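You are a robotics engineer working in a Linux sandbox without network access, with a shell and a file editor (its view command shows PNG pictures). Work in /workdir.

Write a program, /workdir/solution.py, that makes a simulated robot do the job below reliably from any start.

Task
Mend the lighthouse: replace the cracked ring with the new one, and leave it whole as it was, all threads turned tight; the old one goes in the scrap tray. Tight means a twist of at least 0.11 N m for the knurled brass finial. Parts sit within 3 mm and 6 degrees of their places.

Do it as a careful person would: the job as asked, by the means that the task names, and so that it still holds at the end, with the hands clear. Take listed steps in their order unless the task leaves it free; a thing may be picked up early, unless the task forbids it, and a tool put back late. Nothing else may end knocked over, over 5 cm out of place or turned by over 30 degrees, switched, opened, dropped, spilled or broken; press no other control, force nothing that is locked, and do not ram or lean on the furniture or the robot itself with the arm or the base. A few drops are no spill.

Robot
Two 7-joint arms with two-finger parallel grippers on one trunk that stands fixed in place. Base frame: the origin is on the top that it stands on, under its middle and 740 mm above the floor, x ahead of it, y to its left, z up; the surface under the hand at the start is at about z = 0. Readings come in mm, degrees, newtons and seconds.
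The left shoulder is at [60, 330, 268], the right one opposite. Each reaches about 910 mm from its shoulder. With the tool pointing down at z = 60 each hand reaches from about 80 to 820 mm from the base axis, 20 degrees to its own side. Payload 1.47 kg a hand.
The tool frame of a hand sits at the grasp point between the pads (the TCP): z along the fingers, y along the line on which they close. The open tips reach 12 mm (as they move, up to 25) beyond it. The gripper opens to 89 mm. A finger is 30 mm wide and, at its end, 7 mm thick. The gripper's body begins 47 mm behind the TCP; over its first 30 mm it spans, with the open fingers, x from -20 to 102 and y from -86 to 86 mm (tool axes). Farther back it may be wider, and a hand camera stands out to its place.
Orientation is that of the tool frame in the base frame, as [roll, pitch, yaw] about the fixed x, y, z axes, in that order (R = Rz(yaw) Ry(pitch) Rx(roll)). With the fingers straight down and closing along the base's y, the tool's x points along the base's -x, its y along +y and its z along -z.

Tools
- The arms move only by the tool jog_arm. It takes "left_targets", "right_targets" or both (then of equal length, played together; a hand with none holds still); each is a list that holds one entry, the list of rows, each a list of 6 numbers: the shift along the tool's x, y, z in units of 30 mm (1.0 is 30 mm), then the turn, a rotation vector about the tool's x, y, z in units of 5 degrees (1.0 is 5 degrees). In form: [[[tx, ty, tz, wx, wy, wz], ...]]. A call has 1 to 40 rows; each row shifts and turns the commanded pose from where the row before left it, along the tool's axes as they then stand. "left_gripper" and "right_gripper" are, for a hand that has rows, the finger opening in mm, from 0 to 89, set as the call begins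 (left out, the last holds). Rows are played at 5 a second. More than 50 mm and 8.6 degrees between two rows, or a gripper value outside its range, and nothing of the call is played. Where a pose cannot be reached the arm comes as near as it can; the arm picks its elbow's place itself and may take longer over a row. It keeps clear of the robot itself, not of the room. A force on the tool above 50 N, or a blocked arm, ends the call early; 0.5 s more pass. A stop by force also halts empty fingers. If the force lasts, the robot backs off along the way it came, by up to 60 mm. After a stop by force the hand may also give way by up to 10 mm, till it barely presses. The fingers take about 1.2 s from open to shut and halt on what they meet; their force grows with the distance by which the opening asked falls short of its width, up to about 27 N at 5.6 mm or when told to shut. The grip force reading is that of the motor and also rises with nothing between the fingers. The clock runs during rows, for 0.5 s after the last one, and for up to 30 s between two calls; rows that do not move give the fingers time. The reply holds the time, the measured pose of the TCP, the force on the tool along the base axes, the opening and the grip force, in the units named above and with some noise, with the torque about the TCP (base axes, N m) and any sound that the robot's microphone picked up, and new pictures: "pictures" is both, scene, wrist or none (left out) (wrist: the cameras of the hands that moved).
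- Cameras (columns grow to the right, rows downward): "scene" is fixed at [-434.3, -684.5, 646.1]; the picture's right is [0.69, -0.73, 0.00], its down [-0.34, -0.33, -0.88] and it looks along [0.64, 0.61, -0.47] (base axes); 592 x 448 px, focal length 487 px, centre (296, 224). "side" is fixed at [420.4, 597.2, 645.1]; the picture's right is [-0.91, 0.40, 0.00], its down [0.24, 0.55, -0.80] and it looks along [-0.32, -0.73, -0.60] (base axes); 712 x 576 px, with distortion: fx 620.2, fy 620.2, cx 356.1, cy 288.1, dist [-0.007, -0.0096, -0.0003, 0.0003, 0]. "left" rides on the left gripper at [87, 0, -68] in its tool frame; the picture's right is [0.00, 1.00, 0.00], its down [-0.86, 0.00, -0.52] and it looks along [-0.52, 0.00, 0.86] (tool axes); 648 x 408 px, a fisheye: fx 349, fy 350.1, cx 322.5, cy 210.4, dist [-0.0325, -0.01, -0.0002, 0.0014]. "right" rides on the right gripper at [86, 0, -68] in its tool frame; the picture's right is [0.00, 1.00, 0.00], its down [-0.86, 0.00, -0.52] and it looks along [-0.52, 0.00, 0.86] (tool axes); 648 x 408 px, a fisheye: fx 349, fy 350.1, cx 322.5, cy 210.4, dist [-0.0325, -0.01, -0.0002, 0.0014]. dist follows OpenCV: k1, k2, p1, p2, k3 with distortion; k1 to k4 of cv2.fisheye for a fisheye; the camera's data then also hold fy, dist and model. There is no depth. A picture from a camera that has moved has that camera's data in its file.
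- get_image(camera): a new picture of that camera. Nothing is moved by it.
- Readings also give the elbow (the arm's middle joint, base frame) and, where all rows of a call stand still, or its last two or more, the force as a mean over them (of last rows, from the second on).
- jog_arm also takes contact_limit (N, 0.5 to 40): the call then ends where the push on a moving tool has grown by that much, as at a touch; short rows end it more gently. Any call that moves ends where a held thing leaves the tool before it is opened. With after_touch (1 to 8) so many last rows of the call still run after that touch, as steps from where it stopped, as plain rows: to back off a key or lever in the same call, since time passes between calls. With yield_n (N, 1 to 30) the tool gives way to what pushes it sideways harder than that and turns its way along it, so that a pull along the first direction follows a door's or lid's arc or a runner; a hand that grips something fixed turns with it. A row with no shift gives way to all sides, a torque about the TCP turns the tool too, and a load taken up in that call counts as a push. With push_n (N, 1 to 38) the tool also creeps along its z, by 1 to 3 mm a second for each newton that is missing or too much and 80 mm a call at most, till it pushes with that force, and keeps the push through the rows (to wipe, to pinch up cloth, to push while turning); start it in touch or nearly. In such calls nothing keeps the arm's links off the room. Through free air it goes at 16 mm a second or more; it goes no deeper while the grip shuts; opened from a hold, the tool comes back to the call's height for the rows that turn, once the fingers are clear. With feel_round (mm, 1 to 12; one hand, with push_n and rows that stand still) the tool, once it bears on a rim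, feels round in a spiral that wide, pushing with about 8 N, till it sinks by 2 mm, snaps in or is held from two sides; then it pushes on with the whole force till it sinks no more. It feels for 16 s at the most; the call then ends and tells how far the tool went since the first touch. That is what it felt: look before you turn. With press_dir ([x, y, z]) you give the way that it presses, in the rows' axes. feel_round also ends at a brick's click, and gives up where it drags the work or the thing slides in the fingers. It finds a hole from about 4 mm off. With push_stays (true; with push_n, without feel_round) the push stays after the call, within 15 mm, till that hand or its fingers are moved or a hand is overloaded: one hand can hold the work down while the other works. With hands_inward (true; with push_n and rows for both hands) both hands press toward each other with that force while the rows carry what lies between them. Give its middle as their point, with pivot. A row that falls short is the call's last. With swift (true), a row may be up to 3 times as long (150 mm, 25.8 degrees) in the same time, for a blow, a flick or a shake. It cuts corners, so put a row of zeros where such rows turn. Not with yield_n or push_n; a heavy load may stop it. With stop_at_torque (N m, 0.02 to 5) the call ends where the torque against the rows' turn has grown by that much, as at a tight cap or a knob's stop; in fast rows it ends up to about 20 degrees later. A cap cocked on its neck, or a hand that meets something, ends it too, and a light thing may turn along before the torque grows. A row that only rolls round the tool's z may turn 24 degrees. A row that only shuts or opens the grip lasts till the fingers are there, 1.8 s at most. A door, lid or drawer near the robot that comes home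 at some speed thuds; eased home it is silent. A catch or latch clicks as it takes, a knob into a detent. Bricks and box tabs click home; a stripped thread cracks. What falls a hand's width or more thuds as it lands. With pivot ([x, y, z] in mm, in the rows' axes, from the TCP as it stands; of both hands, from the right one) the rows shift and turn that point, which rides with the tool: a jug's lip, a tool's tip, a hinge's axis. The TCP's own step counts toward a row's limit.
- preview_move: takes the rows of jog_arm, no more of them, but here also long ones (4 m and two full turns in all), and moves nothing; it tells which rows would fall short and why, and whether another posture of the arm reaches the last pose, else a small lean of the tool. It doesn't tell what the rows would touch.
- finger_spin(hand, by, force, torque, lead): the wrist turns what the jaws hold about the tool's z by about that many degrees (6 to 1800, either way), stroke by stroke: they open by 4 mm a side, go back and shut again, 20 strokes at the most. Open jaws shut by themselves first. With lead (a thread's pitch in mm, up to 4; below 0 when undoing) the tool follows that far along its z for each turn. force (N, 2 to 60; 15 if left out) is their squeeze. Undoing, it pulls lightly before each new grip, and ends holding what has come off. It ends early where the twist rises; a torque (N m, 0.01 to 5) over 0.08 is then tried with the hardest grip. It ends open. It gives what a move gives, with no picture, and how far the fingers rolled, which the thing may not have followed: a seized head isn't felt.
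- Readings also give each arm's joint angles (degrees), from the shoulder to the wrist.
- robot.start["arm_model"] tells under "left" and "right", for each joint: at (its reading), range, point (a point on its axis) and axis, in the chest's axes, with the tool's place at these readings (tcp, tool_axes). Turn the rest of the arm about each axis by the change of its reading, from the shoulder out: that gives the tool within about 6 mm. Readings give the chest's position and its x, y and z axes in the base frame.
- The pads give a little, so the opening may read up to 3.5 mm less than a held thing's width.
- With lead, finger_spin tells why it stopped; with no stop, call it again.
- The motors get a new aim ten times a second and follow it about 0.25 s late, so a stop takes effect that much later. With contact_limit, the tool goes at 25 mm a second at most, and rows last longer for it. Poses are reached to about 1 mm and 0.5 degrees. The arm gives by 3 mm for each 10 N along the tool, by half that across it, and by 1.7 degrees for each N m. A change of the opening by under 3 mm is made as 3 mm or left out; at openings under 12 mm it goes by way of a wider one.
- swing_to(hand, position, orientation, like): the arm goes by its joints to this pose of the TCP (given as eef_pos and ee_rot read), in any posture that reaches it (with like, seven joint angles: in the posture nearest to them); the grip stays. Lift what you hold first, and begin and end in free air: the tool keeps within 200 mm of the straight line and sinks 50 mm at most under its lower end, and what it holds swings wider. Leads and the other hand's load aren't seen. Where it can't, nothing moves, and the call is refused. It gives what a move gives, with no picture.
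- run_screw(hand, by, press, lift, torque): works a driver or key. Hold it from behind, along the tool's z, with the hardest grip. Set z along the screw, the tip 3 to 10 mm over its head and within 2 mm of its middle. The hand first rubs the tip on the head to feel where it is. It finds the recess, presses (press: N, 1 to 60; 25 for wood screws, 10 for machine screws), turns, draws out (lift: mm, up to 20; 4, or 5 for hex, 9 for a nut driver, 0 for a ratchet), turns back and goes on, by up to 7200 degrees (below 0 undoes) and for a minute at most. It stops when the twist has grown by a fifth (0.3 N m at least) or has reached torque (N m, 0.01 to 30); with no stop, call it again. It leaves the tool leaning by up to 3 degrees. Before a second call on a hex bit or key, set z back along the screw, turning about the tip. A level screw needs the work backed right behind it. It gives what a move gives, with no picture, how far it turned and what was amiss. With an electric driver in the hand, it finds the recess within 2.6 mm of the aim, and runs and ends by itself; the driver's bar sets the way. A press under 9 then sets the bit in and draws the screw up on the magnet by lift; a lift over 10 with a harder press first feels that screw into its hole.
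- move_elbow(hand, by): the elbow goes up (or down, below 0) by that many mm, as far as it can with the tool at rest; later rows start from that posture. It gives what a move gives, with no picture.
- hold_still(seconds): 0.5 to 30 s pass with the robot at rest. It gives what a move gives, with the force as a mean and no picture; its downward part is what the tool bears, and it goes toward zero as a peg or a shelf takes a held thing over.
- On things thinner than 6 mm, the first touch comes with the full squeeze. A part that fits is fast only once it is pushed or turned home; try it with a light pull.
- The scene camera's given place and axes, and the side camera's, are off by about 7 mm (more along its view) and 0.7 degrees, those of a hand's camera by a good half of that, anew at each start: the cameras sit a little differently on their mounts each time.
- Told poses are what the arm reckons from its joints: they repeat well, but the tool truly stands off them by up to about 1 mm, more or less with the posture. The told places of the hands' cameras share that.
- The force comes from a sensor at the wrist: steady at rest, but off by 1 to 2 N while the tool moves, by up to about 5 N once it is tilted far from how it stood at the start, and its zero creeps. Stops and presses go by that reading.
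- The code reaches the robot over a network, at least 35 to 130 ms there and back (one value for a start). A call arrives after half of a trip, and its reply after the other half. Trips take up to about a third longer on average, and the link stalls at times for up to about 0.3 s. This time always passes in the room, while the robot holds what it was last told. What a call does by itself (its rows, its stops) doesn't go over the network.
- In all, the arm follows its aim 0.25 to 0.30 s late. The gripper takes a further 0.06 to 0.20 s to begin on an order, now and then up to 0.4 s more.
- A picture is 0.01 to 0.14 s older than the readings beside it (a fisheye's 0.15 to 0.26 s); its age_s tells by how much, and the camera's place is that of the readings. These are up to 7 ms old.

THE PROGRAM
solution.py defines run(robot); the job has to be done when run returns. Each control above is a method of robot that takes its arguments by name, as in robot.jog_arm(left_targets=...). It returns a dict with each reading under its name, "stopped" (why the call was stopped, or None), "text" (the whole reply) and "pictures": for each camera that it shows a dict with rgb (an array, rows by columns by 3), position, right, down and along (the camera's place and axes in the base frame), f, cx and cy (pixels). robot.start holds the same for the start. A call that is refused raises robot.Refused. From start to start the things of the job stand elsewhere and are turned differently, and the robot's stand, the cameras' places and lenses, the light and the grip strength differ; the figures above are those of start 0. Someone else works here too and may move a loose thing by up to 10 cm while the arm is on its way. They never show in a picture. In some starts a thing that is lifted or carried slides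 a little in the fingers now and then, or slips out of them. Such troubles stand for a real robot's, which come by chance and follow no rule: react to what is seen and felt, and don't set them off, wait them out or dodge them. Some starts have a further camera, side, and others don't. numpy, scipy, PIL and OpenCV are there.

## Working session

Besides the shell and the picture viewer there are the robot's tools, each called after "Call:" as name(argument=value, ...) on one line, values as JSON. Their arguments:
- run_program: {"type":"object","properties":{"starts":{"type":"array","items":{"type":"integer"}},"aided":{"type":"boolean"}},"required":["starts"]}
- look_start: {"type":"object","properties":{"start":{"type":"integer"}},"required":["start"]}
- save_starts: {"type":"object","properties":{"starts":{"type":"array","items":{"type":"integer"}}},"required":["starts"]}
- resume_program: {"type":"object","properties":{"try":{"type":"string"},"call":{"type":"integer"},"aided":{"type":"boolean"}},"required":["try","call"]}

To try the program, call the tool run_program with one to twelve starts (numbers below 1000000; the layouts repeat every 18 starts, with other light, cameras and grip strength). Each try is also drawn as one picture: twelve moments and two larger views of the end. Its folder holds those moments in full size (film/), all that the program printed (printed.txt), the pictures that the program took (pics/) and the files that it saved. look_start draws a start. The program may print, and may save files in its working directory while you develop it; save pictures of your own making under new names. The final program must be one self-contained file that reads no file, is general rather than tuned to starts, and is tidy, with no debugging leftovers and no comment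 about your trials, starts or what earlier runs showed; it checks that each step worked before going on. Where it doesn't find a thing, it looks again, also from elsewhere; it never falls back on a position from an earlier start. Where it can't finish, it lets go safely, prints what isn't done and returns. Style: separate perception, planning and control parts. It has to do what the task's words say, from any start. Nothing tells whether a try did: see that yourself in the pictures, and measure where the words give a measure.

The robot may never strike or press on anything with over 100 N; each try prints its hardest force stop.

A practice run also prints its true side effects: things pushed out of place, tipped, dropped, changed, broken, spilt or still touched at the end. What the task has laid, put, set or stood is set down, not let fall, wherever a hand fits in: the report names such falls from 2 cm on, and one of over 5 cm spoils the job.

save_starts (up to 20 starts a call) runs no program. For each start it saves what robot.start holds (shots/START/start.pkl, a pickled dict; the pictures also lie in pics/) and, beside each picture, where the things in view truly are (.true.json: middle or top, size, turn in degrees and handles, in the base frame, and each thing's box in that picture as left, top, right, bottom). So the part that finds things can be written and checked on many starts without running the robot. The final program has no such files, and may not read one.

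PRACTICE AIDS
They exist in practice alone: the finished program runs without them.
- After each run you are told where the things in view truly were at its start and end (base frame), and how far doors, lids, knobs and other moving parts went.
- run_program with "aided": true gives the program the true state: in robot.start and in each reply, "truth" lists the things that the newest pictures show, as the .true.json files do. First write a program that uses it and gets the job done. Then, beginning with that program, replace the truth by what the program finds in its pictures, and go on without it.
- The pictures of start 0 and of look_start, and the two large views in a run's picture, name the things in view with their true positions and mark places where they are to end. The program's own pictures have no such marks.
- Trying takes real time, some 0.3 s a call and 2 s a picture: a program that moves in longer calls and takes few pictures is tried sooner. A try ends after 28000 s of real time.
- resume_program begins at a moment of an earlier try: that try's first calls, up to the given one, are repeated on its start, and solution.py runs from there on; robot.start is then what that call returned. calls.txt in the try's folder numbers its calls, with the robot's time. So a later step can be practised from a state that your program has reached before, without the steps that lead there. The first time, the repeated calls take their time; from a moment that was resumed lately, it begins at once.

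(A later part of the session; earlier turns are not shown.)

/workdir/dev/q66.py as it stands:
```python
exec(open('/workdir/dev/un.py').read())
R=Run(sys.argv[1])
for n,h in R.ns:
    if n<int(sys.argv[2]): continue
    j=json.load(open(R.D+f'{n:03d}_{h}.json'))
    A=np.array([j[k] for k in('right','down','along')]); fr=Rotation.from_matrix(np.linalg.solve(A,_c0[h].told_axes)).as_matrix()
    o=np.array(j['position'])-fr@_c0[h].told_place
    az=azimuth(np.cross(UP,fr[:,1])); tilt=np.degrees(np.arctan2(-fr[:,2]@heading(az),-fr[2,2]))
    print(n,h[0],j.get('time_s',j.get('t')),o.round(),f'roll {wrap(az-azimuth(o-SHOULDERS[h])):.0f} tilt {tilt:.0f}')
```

```bash
cd /workdir && cat src/e_arm.py; sed -n 1,215p src/b_models.py
```

```text
# ======================================================================================
# Control: one arm
# ======================================================================================

STILL = [0.0] * 6
SIDE_STIFFNESS, PUSH_STIFFNESS = 6.7, 3.4     # of the arm, N per mm


class Arm:
    """Moves one arm, and keeps its readings and what it holds."""

    def __init__(self, robot, side):
        self.robot, self.side, self.shoulder = robot, side, SHOULDERS[side]
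        self.reply = robot.start
        self.camera = Camera(robot.start['pictures'][side], self.origin, self.frame)
        self.chain = Chain(robot.start['arm_model'][side], np.array(robot.start['chest position']))
        self.part = self.hold = None
        self.relaying = False  # the part is to be set down and taken anew
        self.taken_at = 0.0   # the hand's azimuth when it took the part
        self.way_out = None   # the stance to back off to, while the hand is in among things
        self.free_force = self._read('contact_force')

    # ---- readings

    def _read(self, name):
        return np.array(self.reply[f'{self.side}_{name}'], float)

    @property
    def origin(self):
        return self._read('eef_pos')

    @property
    def frame(self):
        return Rotation.from_euler('xyz', self._read('ee_rot'), degrees=True).as_matrix()

    @property
    def opening(self):
        return float(self._read('opening'))

    @property
    def joints(self):
        return self._read('joint angles')

    @property
    def elbow(self):
        return self._read('elbow')

    @property
    def push(self):
        """The force on the tool, less what it read in free air."""
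        return self._read('contact_force') - self.free_force

    def bearing(self, point):
        return float(azimuth(point - self.shoulder))

    @property
    def stance(self):
        frame = self.frame
        az = azimuth(np.cross(UP, frame[:, 1]))
        about = self.bearing(self.origin) + self.joints[6] * np.sign(self.shoulder[1])
        tilt = np.degrees(np.arctan2(-frame[:, 2] @ heading(az), -frame[2, 2]))
        return Stance(self.origin, about + wrap(az - about), tilt)

    def grips(self, kind, slack=4.5):
        """Whether the fingers press on such a part; slack is how much further they may have shut."""
        return -slack < self.opening - kind.width < 6 and self._read('finger_force') > 3

    def height_for(self, z):
        """The height of the TCP at which the held part's underside is at z."""
        return z - (self.frame @ self.hold.offset)[2]

    def part_with(self, where):
        """Note where and which way round the held part leaves the hand; returns it."""
        part, self.part = self.part, None
        part.where, part.twist = where, part.twist + self.stance.az - self.taken_at
        part.shaken = part.shaken or where == 'lost'
        part.place = at(self.hold.pose(self.origin, self.frame)[0], TRAY_FLOOR if where == 'tray' else 0)
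        return part

    # ---- moves

    def _turn_to(self, stance):
        return float(np.degrees(Rotation.from_matrix(self.frame.T @ stance.frame).magnitude()))

    def _rows(self, stances):
        rows, origin, frame = [], self.origin, self.frame
        for stance in stances:
            turn = Rotation.from_matrix(frame.T @ stance.frame).as_rotvec(degrees=True)
            rows.append(np.r_[(stance.point - origin) @ frame / 30, turn / 5].tolist())
            origin, frame = stance.point, stance.frame
        return rows

    def _play(self, rows, opening=None, **stops):
        """Play rows; tells whether they were stopped."""
        if opening is not None:
            stops[f'{self.side}_gripper'] = float(np.clip(opening, 0, 89))
        self.reply = self.robot.jog_arm(**{f'{self.side}_targets': [rows]}, **stops)
        if self.part and not self.grips(self.part.kind):
            self.relaying = True
            if not self.grips(self.part.kind, self.part.kind.width / 2):
                raise Trouble(f'the {self.part_with("lost").name} has left the fingers')
        return bool(self.reply['stopped'])

    def reaches(self, stances):
        rows = self._rows(way(self.shoulder, [self.stance] + stances, 70, 20))
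        reply = self.robot.preview_move(**{f'{self.side}_targets': [rows[:40]]})
        return 'fall short' not in reply['text']

    def _follow(self, stances, step, opening=None, **stops):
        """Move through stances; tells whether the tool was stopped or fell short, or the arm leant on something."""
        straighten = [self.stance] if self._turn_to(self.stance) > 2 else []
        steps = straighten + way(self.shoulder, [self.stance] + stances, step, 7.5)
        for k in range(0, len(steps), 38):
            rows = self._rows(steps[k:k + 38]) + [STILL] * 2 * (k + 38 >= len(steps))
            if self._play(rows, opening, **stops) or 'leant on' in self.reply['text']:
                return True
        return np.linalg.norm(self.origin - stances[-1].point) > 6 or self._turn_to(stances[-1]) > 4

    def go(self, stances, opening=None):
        """Move through free air; an arm that meets something goes back a good bit of the way it came."""
        start = self.stance
        if self._follow(stances, 30 if self.part else 40, opening):
            self.wait(1.0)
            passed = [start] + way(self.shoulder, [start] + stances, 30, 7.5)
            k = int(np.argmin([np.linalg.norm(s.point - self.origin) + 4 * self._turn_to(s) for s in passed]))
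            self._follow(passed[max(k - 8, 0):max(k, 1)][::-1], 30)
            raise Trouble(f'the {self.side} arm was stopped on its way')

    def feel(self, goal, step=5.0, limit=5.0):
        """Move slowly toward a stance; tells whether the tool touched something."""
        return self._follow([goal], step, contact_limit=limit)

    def trim(self, goal, within=0.7):
        """Make up for the small error with which the arm lands."""
        for _ in range(2):
            if np.linalg.norm(self.origin - goal.point) > within:
                self.go([goal])

    def relieve(self, keep=0.5):
        """Give way to the push on the tool, but for a light press downward."""
        self.wait()
        for _ in range(2):
            push = self.push
            shift = at(push / SIDE_STIFFNESS, max(push[2] - keep, 0) / PUSH_STIFFNESS)
            if np.linalg.norm(shift) < 0.25:
                break
            self._play([np.r_[np.clip(shift, -4, 4) @ self.frame / 30, 0, 0, 0].tolist()] + [STILL] * 2)

    def slide(self, z, step, most=8.0):
        """Move straight up or down along the rod, giving way where it rubs; tells whether z was reached.

        Where the hand gets no further it tries again with more force, up to most.
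        """
        limit = 3.5
        for _ in range(12):
            last = self.origin[2]
            if not self.feel(self.stance.at_height(z), step, limit):
                return True
            stuck = abs(self.origin[2] - last) < 1.0
            self.relieve()
            limit, step = limit + 2 * stuck, min(step, 2.5)
            if limit > most:
                break
        return False

    def lift_elbow(self):
        """The elbow drifts sideways as the hand moves about; this brings it back over the arm."""
        stance, bearing = self.stance, self.bearing(self.origin)
        aside = (self.elbow - self.shoulder) @ heading(bearing + 90)
        if abs(aside) > 35 and abs(stance.tilt) < 5 and abs(stance.az - bearing) < 45:
            self.reply = self.robot.move_elbow(hand=self.side, by=300)

    def unflip(self, goal):
        """Go high up, and from there by the joints to a stance in the usual posture, if there is a way."""
        self._follow([raised(self.shoulder, self.stance, HIGH_WAY, 420)], 40)
        if self.origin[2] > TALLEST:
            angles = Rotation.from_matrix(goal.frame).as_euler('xyz', degrees=True)
            with suppress(self.robot.Refused):
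                self.reply = self.robot.swing_to(hand=self.side, position=goal.point.tolist(),
                                                 orientation=angles.tolist(), like=USUAL_JOINTS)
                self.lift_elbow()

    def roll(self, angle, rise=0.0, opening=None, step=20.5, **stops):
        """Set the fingers, then turn the hand about its own axis by this much azimuth while it rises."""
        count = max(1, int(np.ceil(abs(angle) / step)))
        row = [0, 0, -rise / count / 30, 0, 0, -angle / count / 5]
        return self._play([STILL] * 2 * (opening is not None) + [row] * count + [STILL] * 2, opening, **stops)

    def set_fingers(self, opening):
        self._play([STILL] * 2, opening)

    def shut_on(self, kind):
        """Grip such a part firmly; tells whether there is one between the fingers."""
        self.set_fingers(kind.squeeze)
        if self.grips(kind) and self._read('finger_force') < 12:
            self.set_fingers(0)
            self.set_fingers(kind.squeeze)
        return self.grips(kind)

    def wait(self, seconds=0.5):
        self.reply = self.robot.hold_still(seconds=seconds)

    def look(self):
        """A picture with the arm at rest in free air."""
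        self.wait()
        self.free_force = self._read('contact_force')
        rgb = self.robot.get_image(camera=self.side)['pictures'][self.side]['rgb']
        return View(np.asarray(rgb), self.camera, self.origin, self.frame, self.opening)
# ======================================================================================
# Models of the things
# ======================================================================================

@dataclass(frozen=True)
class Shape:
    """A round thing as the camera sees it; profiles are (radius, height) pairs."""
    colour: str
    profile: tuple            # outline of the coloured body
    marks: tuple = ()         # circles that show on its top
    framed: bool = False      # pale trim lies round the colour, so its edges are told by hue
    flats: tuple = (0, 0)     # half lengths of the straight sides of an oblong thing
    bare: float = 0.0         # radius within which the colour is missing

    @property
    def radius(self):
        return max(r for r, _ in self.profile) + min(self.flats)

    @property
    def height(self):
        return max(z for _, z in self.profile)

    def body(self):
        points = np.vstack([circle(r, z, 90) for r, z in self.profile])
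        return points + np.sign(points) * at(self.flats, 0)

    def resting(self, place, lean, yaw):
        """Origin and axes of the thing when it rests at this place, leaning toward yaw."""
        frame = Rotation.from_euler('yz', [lean, yaw], degrees=True).as_matrix()
        if not lean:
            return place, frame
        return place - at(self.height / 2 * frame[:, 2], (self.body() @ frame[2]).min()), frame


@dataclass(frozen=True)
class Bars:
    """Upright bars, evenly spaced round a part, that show how it is turned."""
    count: int
    radius: float
    heights: tuple
    side: int                 # they stand out on the side toward the camera (1) or on the far side (-1)


@dataclass(frozen=True)
class Kind:
    """A part of the lighthouse and the way in which it is held."""
    shape: Shape
    seat: float               # height of its underside in the finished lighthouse
    width: float              # finger opening when it is held
    grip: tuple               # middle of its underside in the tool frame: x, z
    tilt: float = 0.0         # lean of the hand while the part is upright
    period: float = 360.0     # turn after which it looks the same
    spare: float = 16.0       # how much wider than it the fingers open to take it
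    shallow: tuple = ()       # tilts of the hand for grips that get it out of a tight spot
    rests: tuple = (0, 90)    # leans at which it may come to lie after a fall
    squeeze: float = 0.0      # opening asked to carry it; shutting on a pointed top would shoot it out
    bars: Bars = None


SEA = Shape('blue', ((69.9, 9.8),), bare=56)
TRAY = Shape('grey', ((8, 25),), framed=True, flats=(57, 47))
RING = Kind(Shape('red', ((27.5, 0), (23.5, 30)), ((23.5, 30), (3.5, 30))),
            seat=52, width=52.5, grip=(-7.5, 29.9), tilt=-30, period=90, spare=20,
            shallow=(0, -20, 20), rests=(0, 97.6, 180))
GALLERY = Kind(Shape('dark', ((26, 0), (28.8, 2.3), (28.6, 20)), ((3.5, 7.4),)),
               seat=82, width=57.5, grip=(0, 24.4), bars=Bars(24, 28.1, (11, 12, 16, 17), -1))
LANTERN = Kind(Shape('yellow', ((17.3, 4.8), (16.8, 28)), ((16.8, 28), (3.5, 28)), framed=True),
               seat=89, width=34.9, grip=(0, 39.4), bars=Bars(8, 17.5, (12, 14, 16, 18, 20), 1))
ROOF = Kind(Shape('green', ((23.9, 0), (23.9, 9), (6, 20)), ((23.9, 9), (3.5, 20))),
            seat=117, width=47.7, grip=(0, 24.7), rests=(0, 90, 148, 180), squeeze=44.5)
FINIAL = Kind(Shape('yellow', ((11.2, 4.1), (11.2, 14.1), (0.3, 22)), ((11.2, 14.1),)),
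              seat=137, width=22.9, grip=(0, 27.5), rests=(0, 90, 144), squeeze=20.2)

ROCK_STEPS = ((75, 12), (57, 26))           # radius and height of its rim and of its island
ROD_TOP = 146.0
THREAD_PITCH, THREAD_START = 1.0, 143.0     # the finial's underside lies there before it is screwed on
TIGHT = 0.11                  # N m
TRAY_FLOOR = 4.0
WINDOW_HEIGHTS = np.arange(12.0, 18.5)
TILTS = (-60.0, 25.0)         # between these the hand's body stays off the table


def hand_frame(az, tilt):
    """Tool axes with the fingers down and the camera toward az; tilt leans the wrist that way."""
    return Rotation.from_euler('yxz', [-tilt, 180, az], degrees=True).as_matrix()


@dataclass(frozen=True)
class Stance:
    """A pose of the tool. az is not wrapped: less the arm's bearing, it is the wrist's roll."""
    point: np.ndarray
    az: float
    tilt: float = 0.0

    @property
    def frame(self):
        return hand_frame(self.az, self.tilt)

    @property
    def wrist(self):
        return self.point - 200 * self.frame[:, 2]

    def shifted(self, by):
        return replace(self, point=self.point + by)

    def at_height(self, z):
        return replace(self, point=at(self.point, z))


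@dataclass(frozen=True)
class Hold:
    """How a part lies in the fingers."""
    kind: Kind
    offset: np.ndarray        # middle of its underside, in the tool frame
    tilt: float               # of the hand, at which the part is upright
    lean: float = 0.0         # of a fallen part where it is taken or set down, toward the camera's side

    @staticmethod
    def usual(kind):
        return Hold(kind, np.array([kind.grip[0], 0, kind.grip[1]]), kind.tilt)

    @staticmethod
    def shallow(kind, tilt):
        """With the finger tips high enough to pass over the rim of the rock."""
        tips = ROCK_STEPS[0][1] + 2 + 15 * abs(np.sin(np.radians(tilt)))
        return Hold(kind, tip_reach(kind.width) * UP - tips * hand_frame(0, tilt)[2], tilt)

    @staticmethod
    def sideways(kind, lean, tilt):
        """Of a fallen part, by its widest belt; None where the pads do not get down to that."""
        origin, frame = kind.shape.resting(np.zeros(3), lean, 0)
        belt = origin + frame[:, 2] * np.mean([z for r, z in kind.shape.profile if r > 0.8 * kind.shape.radius])
        hand, aside = hand_frame(0, tilt), -4 * np.sign(lean)
        depth = min((belt[2] - 2 - 15 * abs(hand[2, 0]) - aside * hand[2, 0]) / -hand[2, 2], 10)
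        offset = (origin - belt) @ hand + [aside, 0, tip_reach(kind.width) - depth]
        return Hold(kind, offset, tilt - lean, lean) if depth >= 4 else None

    def righted(self):
        """The hold for setting a fallen part down on its next rest toward upright, and the lean that is left over."""
        due = np.sign(self.lean) * (self.kind.rests[1] if abs(self.lean) > self.kind.rests[1] else 0)
        lean = np.clip(self.tilt + due, *TILTS) - self.tilt
        return replace(self, lean=lean), abs(lean - due)

    def clears_rod(self):
        """Whether the rod's tip misses the palm while the part is on its seat."""
        x, _, z = self.offset + (ROD_TOP - self.kind.seat) * hand_frame(0, self.tilt)[2]
        return z > -46 or x > 32

    def pose(self, origin, frame):
        """Origin and axes of the part, given those of the tool."""
        return origin + frame @ self.offset, frame @ hand_frame(0, self.tilt).T

    def stance(self, place, az):
        """The stance in which the part rests at this place."""
        origin = self.kind.shape.resting(place, self.lean, az)[0] if self.lean else place
        return Stance(origin - hand_frame(az, self.tilt + self.lean) @ self.offset, az, self.tilt + self.lean)

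    def taken(self, place, origin, frame):
        """The hold that comes about when a tool at this pose shuts on a part at this place."""
        return self.righted()[0] if self.lean else replace(self, offset=(place - origin) @ frame * [1, 0, 1])


def tip_reach(opening):
    """How far the finger tips stand out beyond the TCP."""
    return 12.7 + 55 * (np.sqrt(1 - ((opening / 2 - 8.9) / 55) ** 2) - 0.7643)


def finger_pieces(opening):
    """Corners of the fingers and their links in the tool frame, as convex pieces."""
    tip = tip_reach(opening)
    pad = ((15, 0, tip), (15, 8, tip), (15, 0, tip - 42), (15, 11, tip - 42))
    shank = ((9, 8, tip - 8), (11, 20, tip - 38), (11, 0, -47), (11, 22, -47))
    link = ((13, 0, tip - 42), (13, 24, tip - 42), (13, 0, -47), (13, 44, -47))
    return [np.array([[sx * x, side * (opening / 2 + out), z] for x, out, z in piece for sx in (-1, 1)])
            for piece in (pad, shank, link) for side in (-1, 1)]


def box_points(xs, ys, zs, spacing=22.0):
    lines = [np.linspace(low, high, int(np.ceil((high - low) / spacing)) + 1) for low, high in (xs, ys, zs)]
    return np.stack(np.meshgrid(*lines), -1).reshape(-1, 3)


def hand_points(opening):
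    """Points that span the fingers, the gripper, its camera and the wrist, in the tool frame."""
    return np.vstack(finger_pieces(opening)
                     + [box_points((-20, 20), (-86, 86), (-47, -47)), box_points((40, 104), (-32, 32), (-77, -50))]
                     + [circle(42 if z > -90 else 50, z, 12) for z in range(-76, -260, -25)])


@dataclass(frozen=True)
class Block:
    """Something that the hand keeps clear of: an upright cylinder or a rounded box."""
    place: np.ndarray         # middle of its underside
    radius: float
    height: float
    flats: tuple = (0, 0)
    yaw: float = 0.0

    def level_distance(self, points):
        q = (points - self.place) @ turned(self.yaw) if self.yaw else points - self.place
        return np.linalg.norm(np.maximum(abs(q[..., :2]) - self.flats, 0), axis=-1) - self.radius

    def distance(self, points):
        level = self.level_distance(points)
        upright = abs(points[..., 2] - self.place[2] - self.height / 2) - self.height / 2
        return np.hypot(np.maximum(level, 0), np.maximum(upright, 0)) + np.minimum(np.maximum(level, upright), 0)


SHOULDERS = {'left': at((60, 330), 0), 'right': at((60, -330), 0)}
ROBOT_BLOCKS = [Block(at((0, 0), 0), 45, 80), Block(at((-18, 0), 80), 4, 20, (92, 24))] \
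    + [Block(at((-9 - 18 * k, 0), 100 + 75 * k), 20, 75) for k in range(4)] \
    + [Block(shoulder, 62, 330) for shoulder in SHOULDERS.values()]
```

```bash
cd /workdir && python3 dev/q66.py 069_start260 280; sed -n 320,385p runs/069_start260/calls.txt | cut -c1-160; cat dev/un.py
```

```text
288 l None [162. 535. 125.] roll -140 tilt -30
298 l None [224. 229. 140.] roll 15 tilt 20
302 l None [191. 236.  40.] roll 19 tilt 20
308 l None [439. 291. 137.] roll 36 tilt 20
317 l None [439. 292. 139.] roll 36 tilt 20
326 l None [437. 264. 130.] roll -0 tilt -0
335 r None [381. 213. 120.] roll 11 tilt -30
338 r None [400. 262.  29.] roll 10 tilt -30
344 r None [237. 144. 200.] roll -3 tilt -30
374 r None [247. 145. 200.] roll 88 tilt -31
387 r None [249. 144. 207.] roll 89 tilt -30
393 r None [ 319. -151.  130.] roll 50 tilt -0
396 r None [ 319. -151.   25.] roll 50 tilt 0
403 r None [240. 150. 193.] roll 31 tilt -0
417 r None [240. 151. 195.] roll 30 tilt 0
422 r None [302.  29. 145.] roll -110 tilt -0
425 r None [302.  29.  39.] roll -110 tilt -0
431 r None [242. 150. 208.] roll -22 tilt -0
445 r None [241. 150. 209.] roll -22 tilt 0
450 r None [201.   9. 130.] roll 50 tilt 0
453 r None [201.   9.  24.] roll 50 tilt 0
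462 r None [240. 149. 194.] roll 90 tilt 0
476 r None [240. 149. 195.] roll 90 tilt -0
481 r None [261. -50. 131.] roll 1 tilt -0
484 r None [261. -50.  27.] roll 0 tilt -0
492 r None [240. 149. 196.] roll 90 tilt 0
509 r None [240. 149. 197.] roll 90 tilt 0
551 r None [240. 149. 197.] roll 80 tilt -0
557 l None [211. 523. 225.] roll 0 tilt -0
320 575.4 s jog_arm
321 576.5 s hold_still
322 577.8 s jog_arm
323 579.0 s jog_arm
324 580.1 s hold_still
325 585.7 s jog_arm
326 586.0 s preview_move
327 589.7 s jog_arm
328 590.8 s hold_still
329 591.0 s get_image
330 592.3 s jog_arm
331 596.4 s jog_arm
332 600.4 s jog_arm
333 602.8 s jog_arm
334 603.9 s hold_still
335 605.2 s jog_arm
336 606.3 s hold_still
337 607.8 s jog_arm
338 608.9 s hold_still
339 610.5 s jog_arm
340 612.2 s jog_arm
341 613.3 s hold_still
342 613.4 s get_image
343 614.9 s preview_move
344 615.0 s preview_move
345 619.5 s jog_arm
346 620.6 s hold_still
347 620.7 s get_image
348 626.3 s jog_arm
349 627.4 s hold_still
350 627.5 s get_image
351 628.8 s jog_arm
352 630.4 s jog_arm
353 632.2 s jog_arm
354 632.6 s preview_move
355 636.5 s jog_arm
356 637.6 s hold_still
357 637.7 s get_image
358 639.0 s jog_arm
359 643.1 s jog_arm
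360 645.9 s jog_arm
361 648.4 s jog_arm
362 649.5 s hold_still
363 651.0 s jog_arm
364 652.1 s hold_still
365 653.5 s jog_arm
366 654.6 s hold_still
367 656.2 s jog_arm
368 657.8 s jog_arm
369 658.9 s hold_still
370 659.0 s get_image
371 661.0 s preview_move
372 661.1 s preview_move
373 667.2 s jog_arm
374 668.3 s hold_still
375 668.4 s get_image
376 674.1 s jog_arm
377 675.2 s hold_still
378 675.3 s get_image
379 676.8 s jog_arm
380 678.6 s jog_arm
381 679.0 s preview_move
382 683.9 s jog_arm
383 685.0 s hold_still
384 685.1 s get_image
385 686.5 s jog_arm
exec(open('/workdir/dev/q.py').read())
import json
_s0=load(8)
_c0={h:Camera(_s0['pictures'][h],np.array(_s0[h+'_eef_pos']),Rotation.from_euler('xyz',_s0[h+'_ee_rot'],degrees=True).as_matrix()) for h in('left','right')}
class Run:
    """pictures of an unaided run with reconstructed tool poses"""
    def __init__(s,run):
        s.D=f'/workdir/runs/{run}/pics/'; s.cams={}
        s.ns=sorted((int(f.split('/')[-1][:3]),f.split('_')[-1][:-4]) for f in glob.glob(s.D+'*.png') if f.endswith(('left.png','right.png')))
        s.ns=[x for x in s.ns if x[0]>0]; s.side=dict(s.ns)
    def view(s,n,op=89):
        h=s.side[n]; j=json.load(open(s.D+f'{n:03d}_{h}.json')); j['rgb']=cv2.imread(s.D+f'{n:03d}_{h}.png')[:,:,::-1].copy()
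        A=np.array([j[k] for k in('right','down','along')]); fr=Rotation.from_matrix(np.linalg.solve(A,_c0[h].told_axes)).as_matrix()
        o=np.array(j['position'])-fr@_c0[h].told_place
        if h not in s.cams: s.cams[h]=Camera(j,o,fr)
        return View(j['rgb'],s.cams[h],o,fr,op)
```

```bash
cd /workdir && cat src/c_see.py | sed -n 380,530p
```

```text
    if votes[peak] < 0.04:
        return None
    off = wrap(np.arange(90) - peak, 90)
    weight = np.clip(votes - 0.5 * votes[peak], 0, None) * (abs(off) < 12)
    return float(peak + weight @ off / weight.sum())


def bar_yaw(view, bars, place):
    """The yaw of one of the bars round an upright part, or None where they do not show."""
    angle = np.arange(360.0)
    uv = view.project(place + bars.radius * heading(angle) + np.array(bars.heights)[:, None, None] * UP)
    facing = bars.side * heading(angle) @ unit(at(view.position - place, 0))
    weight = ramp(facing, 0.3, 0.9) * (sample(view.clear, uv).min(0) > 0.99)
    if weight.sum() < 40:
        return None
    blue = np.log(sample(view.colours(), uv)[..., 2] + 0.04).mean(0)
    blue -= np.average(blue, weights=weight)
    wave = np.average(blue * np.exp(1j * bars.count * np.radians(angle)), weights=weight)
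    return np.degrees(np.angle(wave)) / bars.count if abs(wave) > 0.02 else None


def fit_fallen(views, kind, near):
    """Find a part that may have tipped over.

    The gallery has the same outline upside down, but its floor then hides the far side of its railing.
    """
    seen = fit_any_rest(views, kind.shape, near, 20, kind.rests)
    if kind is GALLERY and not seen.lean and all(bar_yaw(view, kind.bars, seen.place) is None for view in views):
        return replace(seen, lean=180.0)
    return seen


class TableMap:
    """Where bare table has been seen."""

    def __init__(self):
        self.bare = np.zeros(PLAN.shape[:2], np.float32)

    def add(self, view):
        steep = unit(view.position - PLAN)[..., 2] > 0.6
        self.bare = np.maximum(self.bare, from_above(view, view.table()) * steep)

    def room(self, known):
        """A plan of the distance to the nearest large unknown area, below zero in one; known lists (place, radius)."""
        unknown = self.bare < 0.5
        for place, radius in known:
            unknown &= np.linalg.norm(PLAN[..., :2] - place[:2], axis=2) > radius
        unknown = cv2.morphologyEx(np.uint8(unknown), cv2.MORPH_OPEN, np.ones((7, 7), np.uint8))
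        outside, inside = (cv2.distanceTransform(area, cv2.DIST_L2, 3) for area in (1 - unknown, unknown))
        return (outside - inside) * PLAN_STEP


def read_plan(plan, points):
    cells = np.int32(np.round((points[..., :2] - PLAN[0, 0, :2]) / PLAN_STEP))
    cells = np.clip(cells, 0, np.array(plan.shape) - 1)
    return plan[cells[..., 0], cells[..., 1]]


def retrace(view, shape, place):
    """The edges that a picture shows close to the silhouette of an upright thing."""
    return snap(outline(view, shape, place, np.eye(3)), view.edges_of(shape), place, np.eye(3), 2)


def calibrate(views, near, stack):
    """Correct a camera's mount from its views of the lighthouse; returns the rod's foot.

    stack lists the parts on the rod that help, being nearer to the camera than the rock.
    """
    camera, level = views[0].camera, np.eye(3)
    things = [(SEA, 0)] + [(kind.shape, kind.seat) for kind in stack]
    traces = []
    for view in views:
        foot = fit_resting([view], SEA, near, reach=30).place
        for shape, z in things:
            start = fit_resting([view], shape, at(foot, z), reach=10).place
            place = refine([view], shape, lambda x: (x, level), start, np.array([10, 10, 10.0]))
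            if agreement(view, shape, place, level) > 0.3:
                traces.append((retrace(view, shape, place), z))
    if sum(z == 0 for _, z in traces) < 3:
        raise Trouble('the rock shows in too few pictures to calibrate the camera')
    x = expected = np.r_[np.zeros(8), near[:2]]
    slack = np.array([2.2, 2.2, 5, 0.3, 0.3, 0.3, 0.1, 0.1, 50, 50])

    def misfit(y):
        camera.correct(y[:8])
        offsets = np.concatenate([trace.offsets(at(y[8:], z), level) for trace, z in traces])
        return np.r_[offsets / (1 + (offsets / 0.6) ** 2) ** 0.25, (y - expected) / slack]

    for _ in range(3):
        x = least_squares(misfit, x).x
        scatter = np.median(abs(misfit(x)))
        traces = [(retrace(view, shape, at(x[8:], z)), z) for view in views for shape, z in things]
    if scatter > 0.55:
        camera.correct(np.zeros(8))
        raise Trouble('the pictures of the rock disagree')
    camera.calibrated = True
    return at(x[8:], 0)


def fit_held(view, last):
    """The hold that a picture of the held part shows, and the agreement there."""
    shape = last.kind.shape
    sight = unit((last.offset - shape.height / 2 * UP - view.camera.place) * [1, 0, 1])
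    ways = np.array([np.cross([0, 1, 0], sight), [0, 1, 0], sight])

    def hold_of(x):
        return replace(last, offset=last.offset + x[:3] @ ways, tilt=last.tilt + x[3])

    def pose_of(x):
        return hold_of(x).pose(view.origin, view.frame)

    shifts = square(12, 1.0)[:, [0, 2, 1]]
    coarse = []
    for lean in (0, -8, 8, -16, 16):
        origin, frame = pose_of(np.array([0, 0, 0, lean]))
        score = contrast(outline(view, shape, origin, frame), shape.colour,
                         origin + shifts @ ways @ view.frame.T, frame, 4.0)
        score -= 0.004 * (abs(shifts[:, 0]) + abs(lean)) + 10 / shape.radius ** 2 * abs(shifts[:, 2]) \
            + 0.3 * ramp((shifts @ ways)[:, 2], -1.5, -6)
        coarse.append((score.max(), *shifts[np.argmax(score)], lean))
    x = refine([view], shape, pose_of, max(coarse)[1:], np.array([3, 1, (shape.radius / 22) ** 3, 3]))
    return hold_of(x), agreement(view, shape, *pose_of(x))


def fit_slid(view, last):
    """As fit_held, for a part whose sheen blurs its outline: only its slide along its own axis is read."""
    shape = last.kind.shape

    def hold_of(x):
        return replace(last, offset=last.offset - x[0] * hand_frame(0, last.tilt)[2])

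    def pose_of(x):
        return hold_of(x).pose(view.origin, view.frame)

    slide = max(np.arange(-2, 10.1, 0.5), key=lambda s: agreement(view, shape, *pose_of([s])) - 0.02 * abs(s))
    x = refine([view], shape, pose_of, [slide], 3.0)
    return hold_of(x), agreement(view, shape, *pose_of(x))


def shows_something(view, place, radius):
    """Whether any of the job's things shows on the table round this place."""
    points = np.stack([place + circle(r, 8) for r in np.arange(5, radius, 5)])
    uv = view.project(points)
    coloured = sum(view.mask(colour) for colour in ('red', 'yellow', 'green', 'blue', 'grey', 'dark'))
    return np.mean(sample(coloured * view.clear, uv) > 0.7) > 0.03
```

```bash
cd /workdir && sed -n 355,384p src/c_see.py; python3 - <<'P'
import cv2,numpy as np
D='/workdir/runs/069_start260/pics/'
ims=[]
for n in ('317_left','326_left','338_right','344_right','374_right','387_right'):
    im=cv2.imread(D+n+'.png'); im=cv2.resize(im[60:400,150:500],None,fx=1.25,fy=1.25,interpolation=cv2.INTER_CUBIC)
    cv2.putText(im,n,(5,20),0,0.7,(0,255,255),2); ims.append(im)
cv2.imwrite('/workdir/dev/v260.png',np.vstack([np.hstack(ims[:3]),np.hstack(ims[3:])]))
P
```

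```text
def window_votes(view, place):
    """For each whole degree of a quarter turn: how well a ring's windows fit there."""
    angle, z = np.meshgrid(np.arange(360.0), WINDOW_HEIGHTS)
    radius = np.interp(z, *np.transpose(RING.shape.profile)[::-1]) + 0.7
    points = place + heading(angle) * radius[..., None] + z[..., None] * UP
    uv = view.project(points)
    facing = np.sum(unit(heading(angle) + 0.13 * UP) * unit(view.position - points), -1)
    weight = (ramp(facing, 0.25, 0.5) * (sample(view.clear, uv) > 0.99)).mean(0)
    colours = np.log(sample(view.colours(), uv) + 0.04)
    red, level = (colours[..., 0] - colours[..., 1]).mean(0), colours.mean(2).min(0)

    def mean(values, first, last):
        return np.mean([np.roll(values, -k) for k in range(first, last + 1)], 0)

    inside = mean(red, -9, 9)
    gain = np.minimum(mean(red, -17, -11), mean(red, 11, 17)) - inside
    glazed = 0.25 + 0.75 * ramp(mean(level, -4, 4), -0.5, -1.1)
    return (np.clip(gain, 0, None) * glazed * mean(weight, -12, 12)).reshape(4, 90).sum(0)


def window_yaw(votes):
    """The yaw that the votes favour, or None where they are too weak."""
    peak = int(np.argmax(votes))
    if votes[peak] < 0.04:
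        return None
    off = wrap(np.arange(90) - peak, 90)
    weight = np.clip(votes - 0.5 * votes[peak], 0, None) * (abs(off) < 12)
    return float(peak + weight @ off / weight.sum())
```

View /workdir/dev/v260.png

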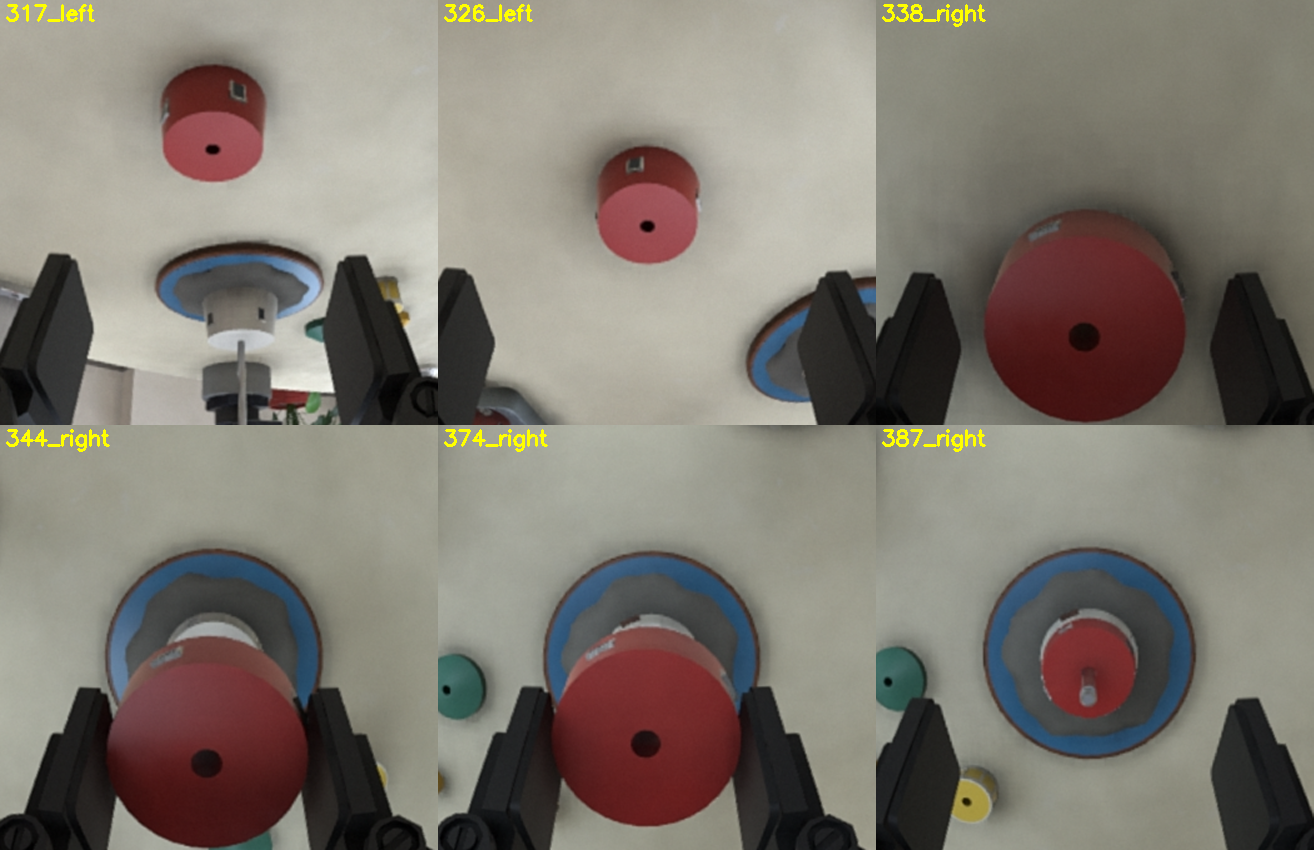

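```bash
cd /workdir && ls -t runs/*/log.txt | head -40 | tr '\n' ' '; echo; cat dev/log.py | head -120
```

```text
runs/068_start241/log.txt runs/063_start222/log.txt runs/060_start222/log.txt runs/058_start222/log.txt runs/051_start208/log.txt runs/051_start190/log.txt runs/051_start189/log.txt runs/051_start202/log.txt runs/049_start204/log.txt runs/048_start204/log.txt runs/048_start206/log.txt runs/042_start164/log.txt runs/041_start164/log.txt runs/040_start185/log.txt runs/040_start188/log.txt runs/040_start120/log.txt runs/040_start164/log.txt runs/037_start169/log.txt runs/037_start147/log.txt runs/037_start166/log.txt runs/037_start176/log.txt runs/036_start168/log.txt runs/036_start167/log.txt runs/036_start170/log.txt runs/036_start169/log.txt runs/036_start174/log.txt runs/036_start171/log.txt runs/036_start166/log.txt runs/036_start175/log.txt runs/036_start172/log.txt runs/036_start173/log.txt runs/036_start164/log.txt runs/036_start165/log.txt runs/035_start148/log.txt runs/035_start162/log.txt runs/035_start163/log.txt runs/035_start160/log.txt runs/035_start151/log.txt runs/035_start161/log.txt runs/034_start151/log.txt 


# ---------------- dev logging ----------------
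import pickle, sys, time, traceback
_L = open('log.txt', 'w', buffering=1); _S = {'n': 0, 'truth': {}, 'job': None}
np.set_printoptions(suppress=True, precision=1, linewidth=200)
_TN = {'red': ('new ring', 'cracked ring'), 'dark': ('railed gallery',), 'green': ('lighthouse roof',), 'blue': ('lighthouse rock',), 'grey': ('mayak scrap',)}
def _log(*a): print(*a, file=_L)
def _who(k=2): return '<'.join(f.name for f in traceback.extract_stack()[::-1][k:k + 4] if not f.name.startswith('_') and f.name not in ('attempt', 'do', 'run'))
def _true(shape, near):
    names = _TN.get(shape.colour) or (('lighthouse lantern',) if shape.framed else ('knurled brass finial',))
    out = []
    for n in names:
        t = _S['truth'].get(n)
        if t:
            p = np.array(t.get('centre', t.get('top')), float)
            p[2] = 0 if shape.colour in ('blue', 'grey') else p[2] - shape.height / 2
            out.append((np.linalg.norm(p - near), p, t))
    return min(out, key=lambda o: o[0])[1:] if out else (None, None)
class _Robot:
    def __init__(s, r): s._r = r; s.start = r.start; s.Refused = r.Refused; s.n = 0
    def __getattr__(s, name):
        f = getattr(s._r, name)
        def call(**k):
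            r = f(**k); s.n += 1
            if name == 'get_image':
                _S['truth'] = {t['name']: t for t in r.get('truth') or []}; _S['pic'] = r['pictures'][k['camera']]
            elif name == 'preview_move':
                if 'fall short' in r['text']: _log(s.n, '  preview no:', r['text'].replace('\n', ' ')[:150])
            elif name != 'hold_still' or 'look' not in _who():
                h = 'left' if 'left_targets' in k else 'right' if 'right_targets' in k else k.get('hand', _S.get('h')); _S['h'] = h
                extra = [l for l in r['text'].split('\n') if not l.startswith(('left', 'right', 'chest', 't:', 'truth'))]
                _log(s.n, r['t'], h[0], _who(), r[h + '_eef_pos'], r[h + '_ee_rot'], 'F', r[h + '_contact_force'], 'T', r[h + '_ft_torque'][2], 'op', r[h + '_opening'], r[h + '_finger_force'], 'J', np.int32(r[h + '_joint angles']).tolist(), 'E', np.int32(np.array(r[h + '_elbow'])[:2] - SHOULDERS[h][:2]).tolist(), (r['stopped'] or '')[:70], *[e[:110] for e in extra if 'leant' in e or ('hardest' in e and e != _S.get('hp') and not _S.update(hp=e)) or 'sound' in e or 'thud' in e or 'hear' in e or 'micro' in e])
            return r
        return call
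_look0 = Arm.look
def _look(self):
    v = _look0(self); c = self.camera
    pic = dict(_S['pic']); pic['rgb'] = cv2.imencode('.png', v.rgb)[1]
    pickle.dump(dict(pic=pic, pose=(v.origin, v.told_frame), opening=self.opening, truth=list(_S['truth'].values()), tag=_who(), side=self.side, cam=(c.place, c.axes, c.lean, c.tint), part=self.part and self.part.name, hold=self.part and (self.hold.offset, self.hold.tilt)), open(f"shot_{_S['n']:03d}.pkl", 'wb'))
    _log('PIC', _S['n'], _who()); _S['n'] += 1
    return v
Arm.look = _look
_fu0, _fh0, _wy0 = fit_resting, fit_held, window_yaw
def fit_resting(view, shape, near, *a, **k):
    s = _fu0(view, shape, near, *a, **k)
    if 'calibrate' not in _who() and ('search' not in _who() or s.score > 0.5):
        p, t = _true(shape, s.place)
        _log('   fit', shape.colour, s.place, f'{s.score:.2f} moved {gap(s.place, near):.1f}' + (f' lean {s.lean} to {s.yaw:.0f}' if s.lean else ''), '' if p is None else f"err {s.place - p} tilt {t.get('tilt')} yaw {t.get('yaw')}")
    return s
def fit_held(view, last):
    h, s = _fh0(view, last); shape = last.kind.shape
    o = h.pose(view.origin, view.frame)[0]; p, t = _true(shape, o)
    _log('   held', shape.colour, h.offset, f'{h.tilt:.1f} score {s:.2f} change', h.offset - last.offset, '' if p is None else f"err {(o - p) @ view.frame} tilt {t.get('tilt')} yaw {t.get('yaw')}")
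    return h, s
_fs0 = fit_slid
def fit_slid(view, last):
    h, s = _fs0(view, last); shape = last.kind.shape
    o = h.pose(view.origin, view.frame)[0]; p, t = _true(shape, o)
    _log('   held', shape.colour, h.offset, f'{h.tilt:.1f} score {s:.2f} change', h.offset - last.offset, '' if p is None else f"err {(o - p) @ view.frame} tilt {t.get('tilt')} yaw {t.get('yaw')}")
    return h, s
def window_yaw(votes):
    y = _wy0(votes); _log('   windows', y, votes.max().round(3), votes[abs(wrap(np.arange(90) - np.argmax(votes), 90)) > 15].max().round(3)); return y
_fr0 = fit_on_rod
def fit_on_rod(view, shape, foot, lowest):
    s = _fr0(view, shape, foot, lowest); p, t = _true(shape, s.place)
    _log('   onrod', shape.colour, s.place, f'{s.score:.2f}', '' if p is None else f"err {s.place - p} tilt {t.get('tilt')} yaw {t.get('yaw')}")
    return s
_ch0 = Planner.choose
def _choose(self, options, most=np.inf):
    t = time.process_time(); o = _ch0(self, options, most)
    _log('   plan', _who(), len(options), f'{time.process_time() - t:.1f}s', o and [f'{v.arm.side[0]} {v.place[:2].round()} roll {v.goal.az - v.arm.bearing(v.place):.0f} tilt {v.goal.tilt:.0f} sw {v.sweep} c {v.cost:.1f}+{self.posture_cost(v, self.scene.room()):.1f}' for v in o[0]], o and o[1])
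    return o
Planner.choose = _choose
RESUME = None
_steps0 = Job.steps
class _P(pickle.Pickler):
    def persistent_id(s, o):
        if isinstance(o, _Robot): return 'robot'
        if isinstance(o, type) and globals().get(o.__name__) is o: return o.__name__
        if isinstance(o, (Kind, Shape)): return next((n for n in ('RING', 'GALLERY', 'LANTERN', 'ROOF', 'FINIAL', 'SEA', 'TRAY') if globals()[n] is o), None) or next(n + '.shape' for n in ('RING', 'GALLERY', 'LANTERN', 'ROOF', 'FINIAL') if globals()[n].shape is o)
        if isinstance(o, dict) and 'text' in o: return 'reply'
def _steps(self):
    first = 0
    if RESUME:
        u = pickle.Unpickler(open(f'/workdir/runs/{RESUME[0]}/state_{RESUME[1]:02d}.pkl', 'rb'))
        u.persistent_load = lambda k, r=self.arms[0].robot: r if k == "robot" else r.start if k == 'reply' else eval(k)
        self.__dict__.update(u.load()); self.planner = Planner(self.scene, self.arms, self.can_do); first = RESUME[1]
    for k, step in list(enumerate(_steps0(self)))[first:]:
        _log('STEP', k, step[0].__name__, *[getattr(a, 'name', a) for a in step[1:]], 'after call', self.arms[0].robot.n)
        _P(open(f'state_{k:02d}.pkl', 'wb')).dump({a: b for a, b in self.__dict__.items() if a not in ('planner', 'robot')})
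        yield step
Job.steps = _steps
_run0, _print0 = run, print
def print(*a, **k):
    _print0(*a, **k)
    if 'file' not in k: _print0('PRINT', *a, file=_L)
def run(robot):
    t = time.time(); r = _Robot(robot)
    if RESUME: r.start = dict(robot.hold_still(seconds=0.5), pictures={h: robot.get_image(camera=h)['pictures'][h] for h in SHOULDERS}, arm_model=pickle.load(open('/workdir/shots/0/start.pkl', 'rb'))['arm_model'])
    try: _run0(r)
    finally: print('calls', r.n, 'pics', _S['n'], 'real', round(time.time() - t))
```

```bash
cd /workdir && sed -n 1,110p src/d_plan.py; grep -n "twist" src/*.py
```

```text
# ======================================================================================
# Planning
# ======================================================================================

LOW_WAY, HIGH_WAY, REST_HEIGHT = 225.0, 345.0, 400.0    # heights of the TCP on its way
TALLEST = 290.0                                         # unknown things are taken to be this tall
FREE_ROUND = 540.0                                      # farther from the robot they may be walls
MOST_ROLL = 145.0                                       # of the wrist, either way
MOST_REACH = 730.0                                      # from the shoulder to the wrist
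USUAL_JOINTS = [0, -25, 0, 113, 0, 90, 0]               # of an arm at rest


@dataclass(eq=False)
class Thing:
    """What is known of a thing: where is 'rod', 'table', 'tray', 'hand' or 'lost'."""
    name: str
    shape: Shape
    where: str = 'lost'
    place: np.ndarray = None  # middle of its underside, as last known
    kind: Kind = None         # of a part of the lighthouse
    yaw: float = 0.0          # of the tray, or that toward which a fallen part leans
    lean: float = 0.0
    twist: float = 0.0        # how far a part is turned from the way it belongs
    bars_due: float = None    # the yaw of its bars as it belongs
    shaken: bool = False      # it may have tipped over since it was last seen
    relays: int = 0           # how often it has been set down only to be taken anew

    def note_bars(self, yaw):
        """Correct the twist by the yaw at which the bars were seen, where that is clearly another."""
        if self.bars_due is None:
            self.bars_due = yaw - self.twist
        off = wrap(yaw - self.twist - self.bars_due, 360 / self.kind.bars.count)
        self.twist += off if abs(off) > 4 else 0

    def block(self):
        radius, height = self.shape.radius - min(self.shape.flats), self.shape.height
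        if self.lean % 180:
            return Block(self.place, np.hypot(radius, height / 2), 2 * radius)
        return Block(self.place, radius, height, self.shape.flats, self.yaw)


def new_part(name, kind, where):
    return Thing(name, kind.shape, where, kind=kind)


class Scene:
    """The things of the job and the table round them."""

    def __init__(self):
        self.rock, self.tray = Thing('lighthouse', SEA), Thing('scrap tray', TRAY)
        self.old, self.new = new_part('cracked ring', RING, 'rod'), new_part('new ring', RING, 'lost')
        self.upper = [new_part(name, kind, 'rod') for name, kind in
                      (('gallery', GALLERY), ('lantern', LANTERN), ('roof', ROOF), ('finial', FINIAL))]
        self.finial = self.upper[-1]
        self.parts = [self.old, self.new] + self.upper
        self.table = TableMap()
        self.shunned = []     # spots that turned out to be taken

    def seat(self, part):
        return at(self.rock.place, part.kind.seat)

    def place_of(self, part):
        return self.seat(part) if part.where == 'rod' else part.place

    def stack(self):
        return [part for part in self.parts if part.where == 'rod']

    def blocks(self, without=()):
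        blocks = ROBOT_BLOCKS + self.shunned
        if self.rock.place is not None and self.rock not in without:
            top = max([RING.seat] + [p.kind.seat + p.shape.height for p in self.stack()])
            blocks = blocks + [Block(self.rock.place, radius, height)
                               for radius, height in (*ROCK_STEPS, (33, top), (14, ROD_TOP))]
        return blocks + [thing.block() for thing in [self.tray] + self.parts
                         if thing.where in ('table', 'tray') and thing not in without]

    def neighbours(self, part):
        """The loose parts that stand close enough to keep the fingers from this one, nearest first."""
        loose = [other for other in self.parts if other is not part and other.where in ('table', 'tray')]
        return sorted((other for other in loose if gap(other.place, self.place_of(part)) < 100),
                      key=lambda other: gap(other.place, self.place_of(part)))

    def in_tray(self, place):
        return self.tray.where == 'table' and self.tray.block().level_distance(place) < -8

    def room(self):
        """A plan of the distance to what has not been seen as table or as a known thing."""
        return self.table.room([(b.place, b.radius + np.hypot(*b.flats) + 35) for b in self.blocks()])


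def hidden(eye, place, blocks=ROBOT_BLOCKS):
    """Whether one of these blocks stands at a place, or between it and a camera."""
    line = np.linspace(eye, place + 15 * UP, 24)
    return min(block.distance(line).min() for block in blocks) < 8


def farthest(z):
    """How far from its shoulder a wrist reaches at this height."""
    return np.sqrt(MOST_REACH ** 2 - (z - 170) ** 2)


def raised(shoulder, stance, z, reach):
    """The stance lifted to a height and drawn in, so that the wrist stays within reach."""
    stance = stance.at_height(max(z, stance.point[2]))
    beyond = gap(stance.wrist, shoulder) - min(reach, farthest(stance.wrist[2]))
    return stance.shifted(-max(beyond, 0) * heading(azimuth(stance.wrist - shoulder)))


def trespass(free):
    """The cost of having this little room to an unknown area, which may be the space under a leaning thing."""
src/d_plan.py:23:    twist: float = 0.0        # how far a part is turned from the way it belongs
src/d_plan.py:29:        """Correct the twist by the yaw at which the bars were seen, where that is clearly another."""
src/d_plan.py:31:            self.bars_due = yaw - self.twist
src/d_plan.py:32:        off = wrap(yaw - self.twist - self.bars_due, 360 / self.kind.bars.count)
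src/d_plan.py:33:        self.twist += off if abs(off) > 4 else 0
src/d_plan.py:331:    def fitting(self, puts, part, where, twist):
src/d_plan.py:332:        """Those of the puts that leave the part the right way round; twist is its own less the hand's azimuth."""
src/d_plan.py:335:        return [put for put in puts if abs(wrap(put.goal.az + twist, part.kind.period)) <= 5]
src/d_plan.py:373:                       for put in self.fitting(puts, part, where, part.twist - pick.goal.az)]
src/d_plan.py:395:        twist = part.twist - arm.taken_at
src/d_plan.py:396:        puts = self.fitting(self.puts(arm, part, where, arm.hold), part, where, twist)
src/d_plan.py:399:                                       put.goal.az - wrap(put.goal.az + twist, part.kind.period)), cost=put.cost)
src/e_arm.py:75:        part.where, part.twist = where, part.twist + self.stance.az - self.taken_at
src/f_job.py:287:            part.twist = self.read_windows(part) - self.window_yaw
src/f_job.py:402:        if (high or abs(wrap(part.twist, part.kind.period)) > 5.5) and part not in self.reseated:
src/f_job.py:517:        goal, twist, turns = visit.goal, 0.0, 0.0
src/f_job.py:518:        while turns < 8 and not twist:
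src/f_job.py:523:                twist = self.wring(arm, goal)
src/f_job.py:530:        if twist <= TIGHT:
src/f_job.py:532:        print(f'The finial bore a twist of {twist} N m.')
```

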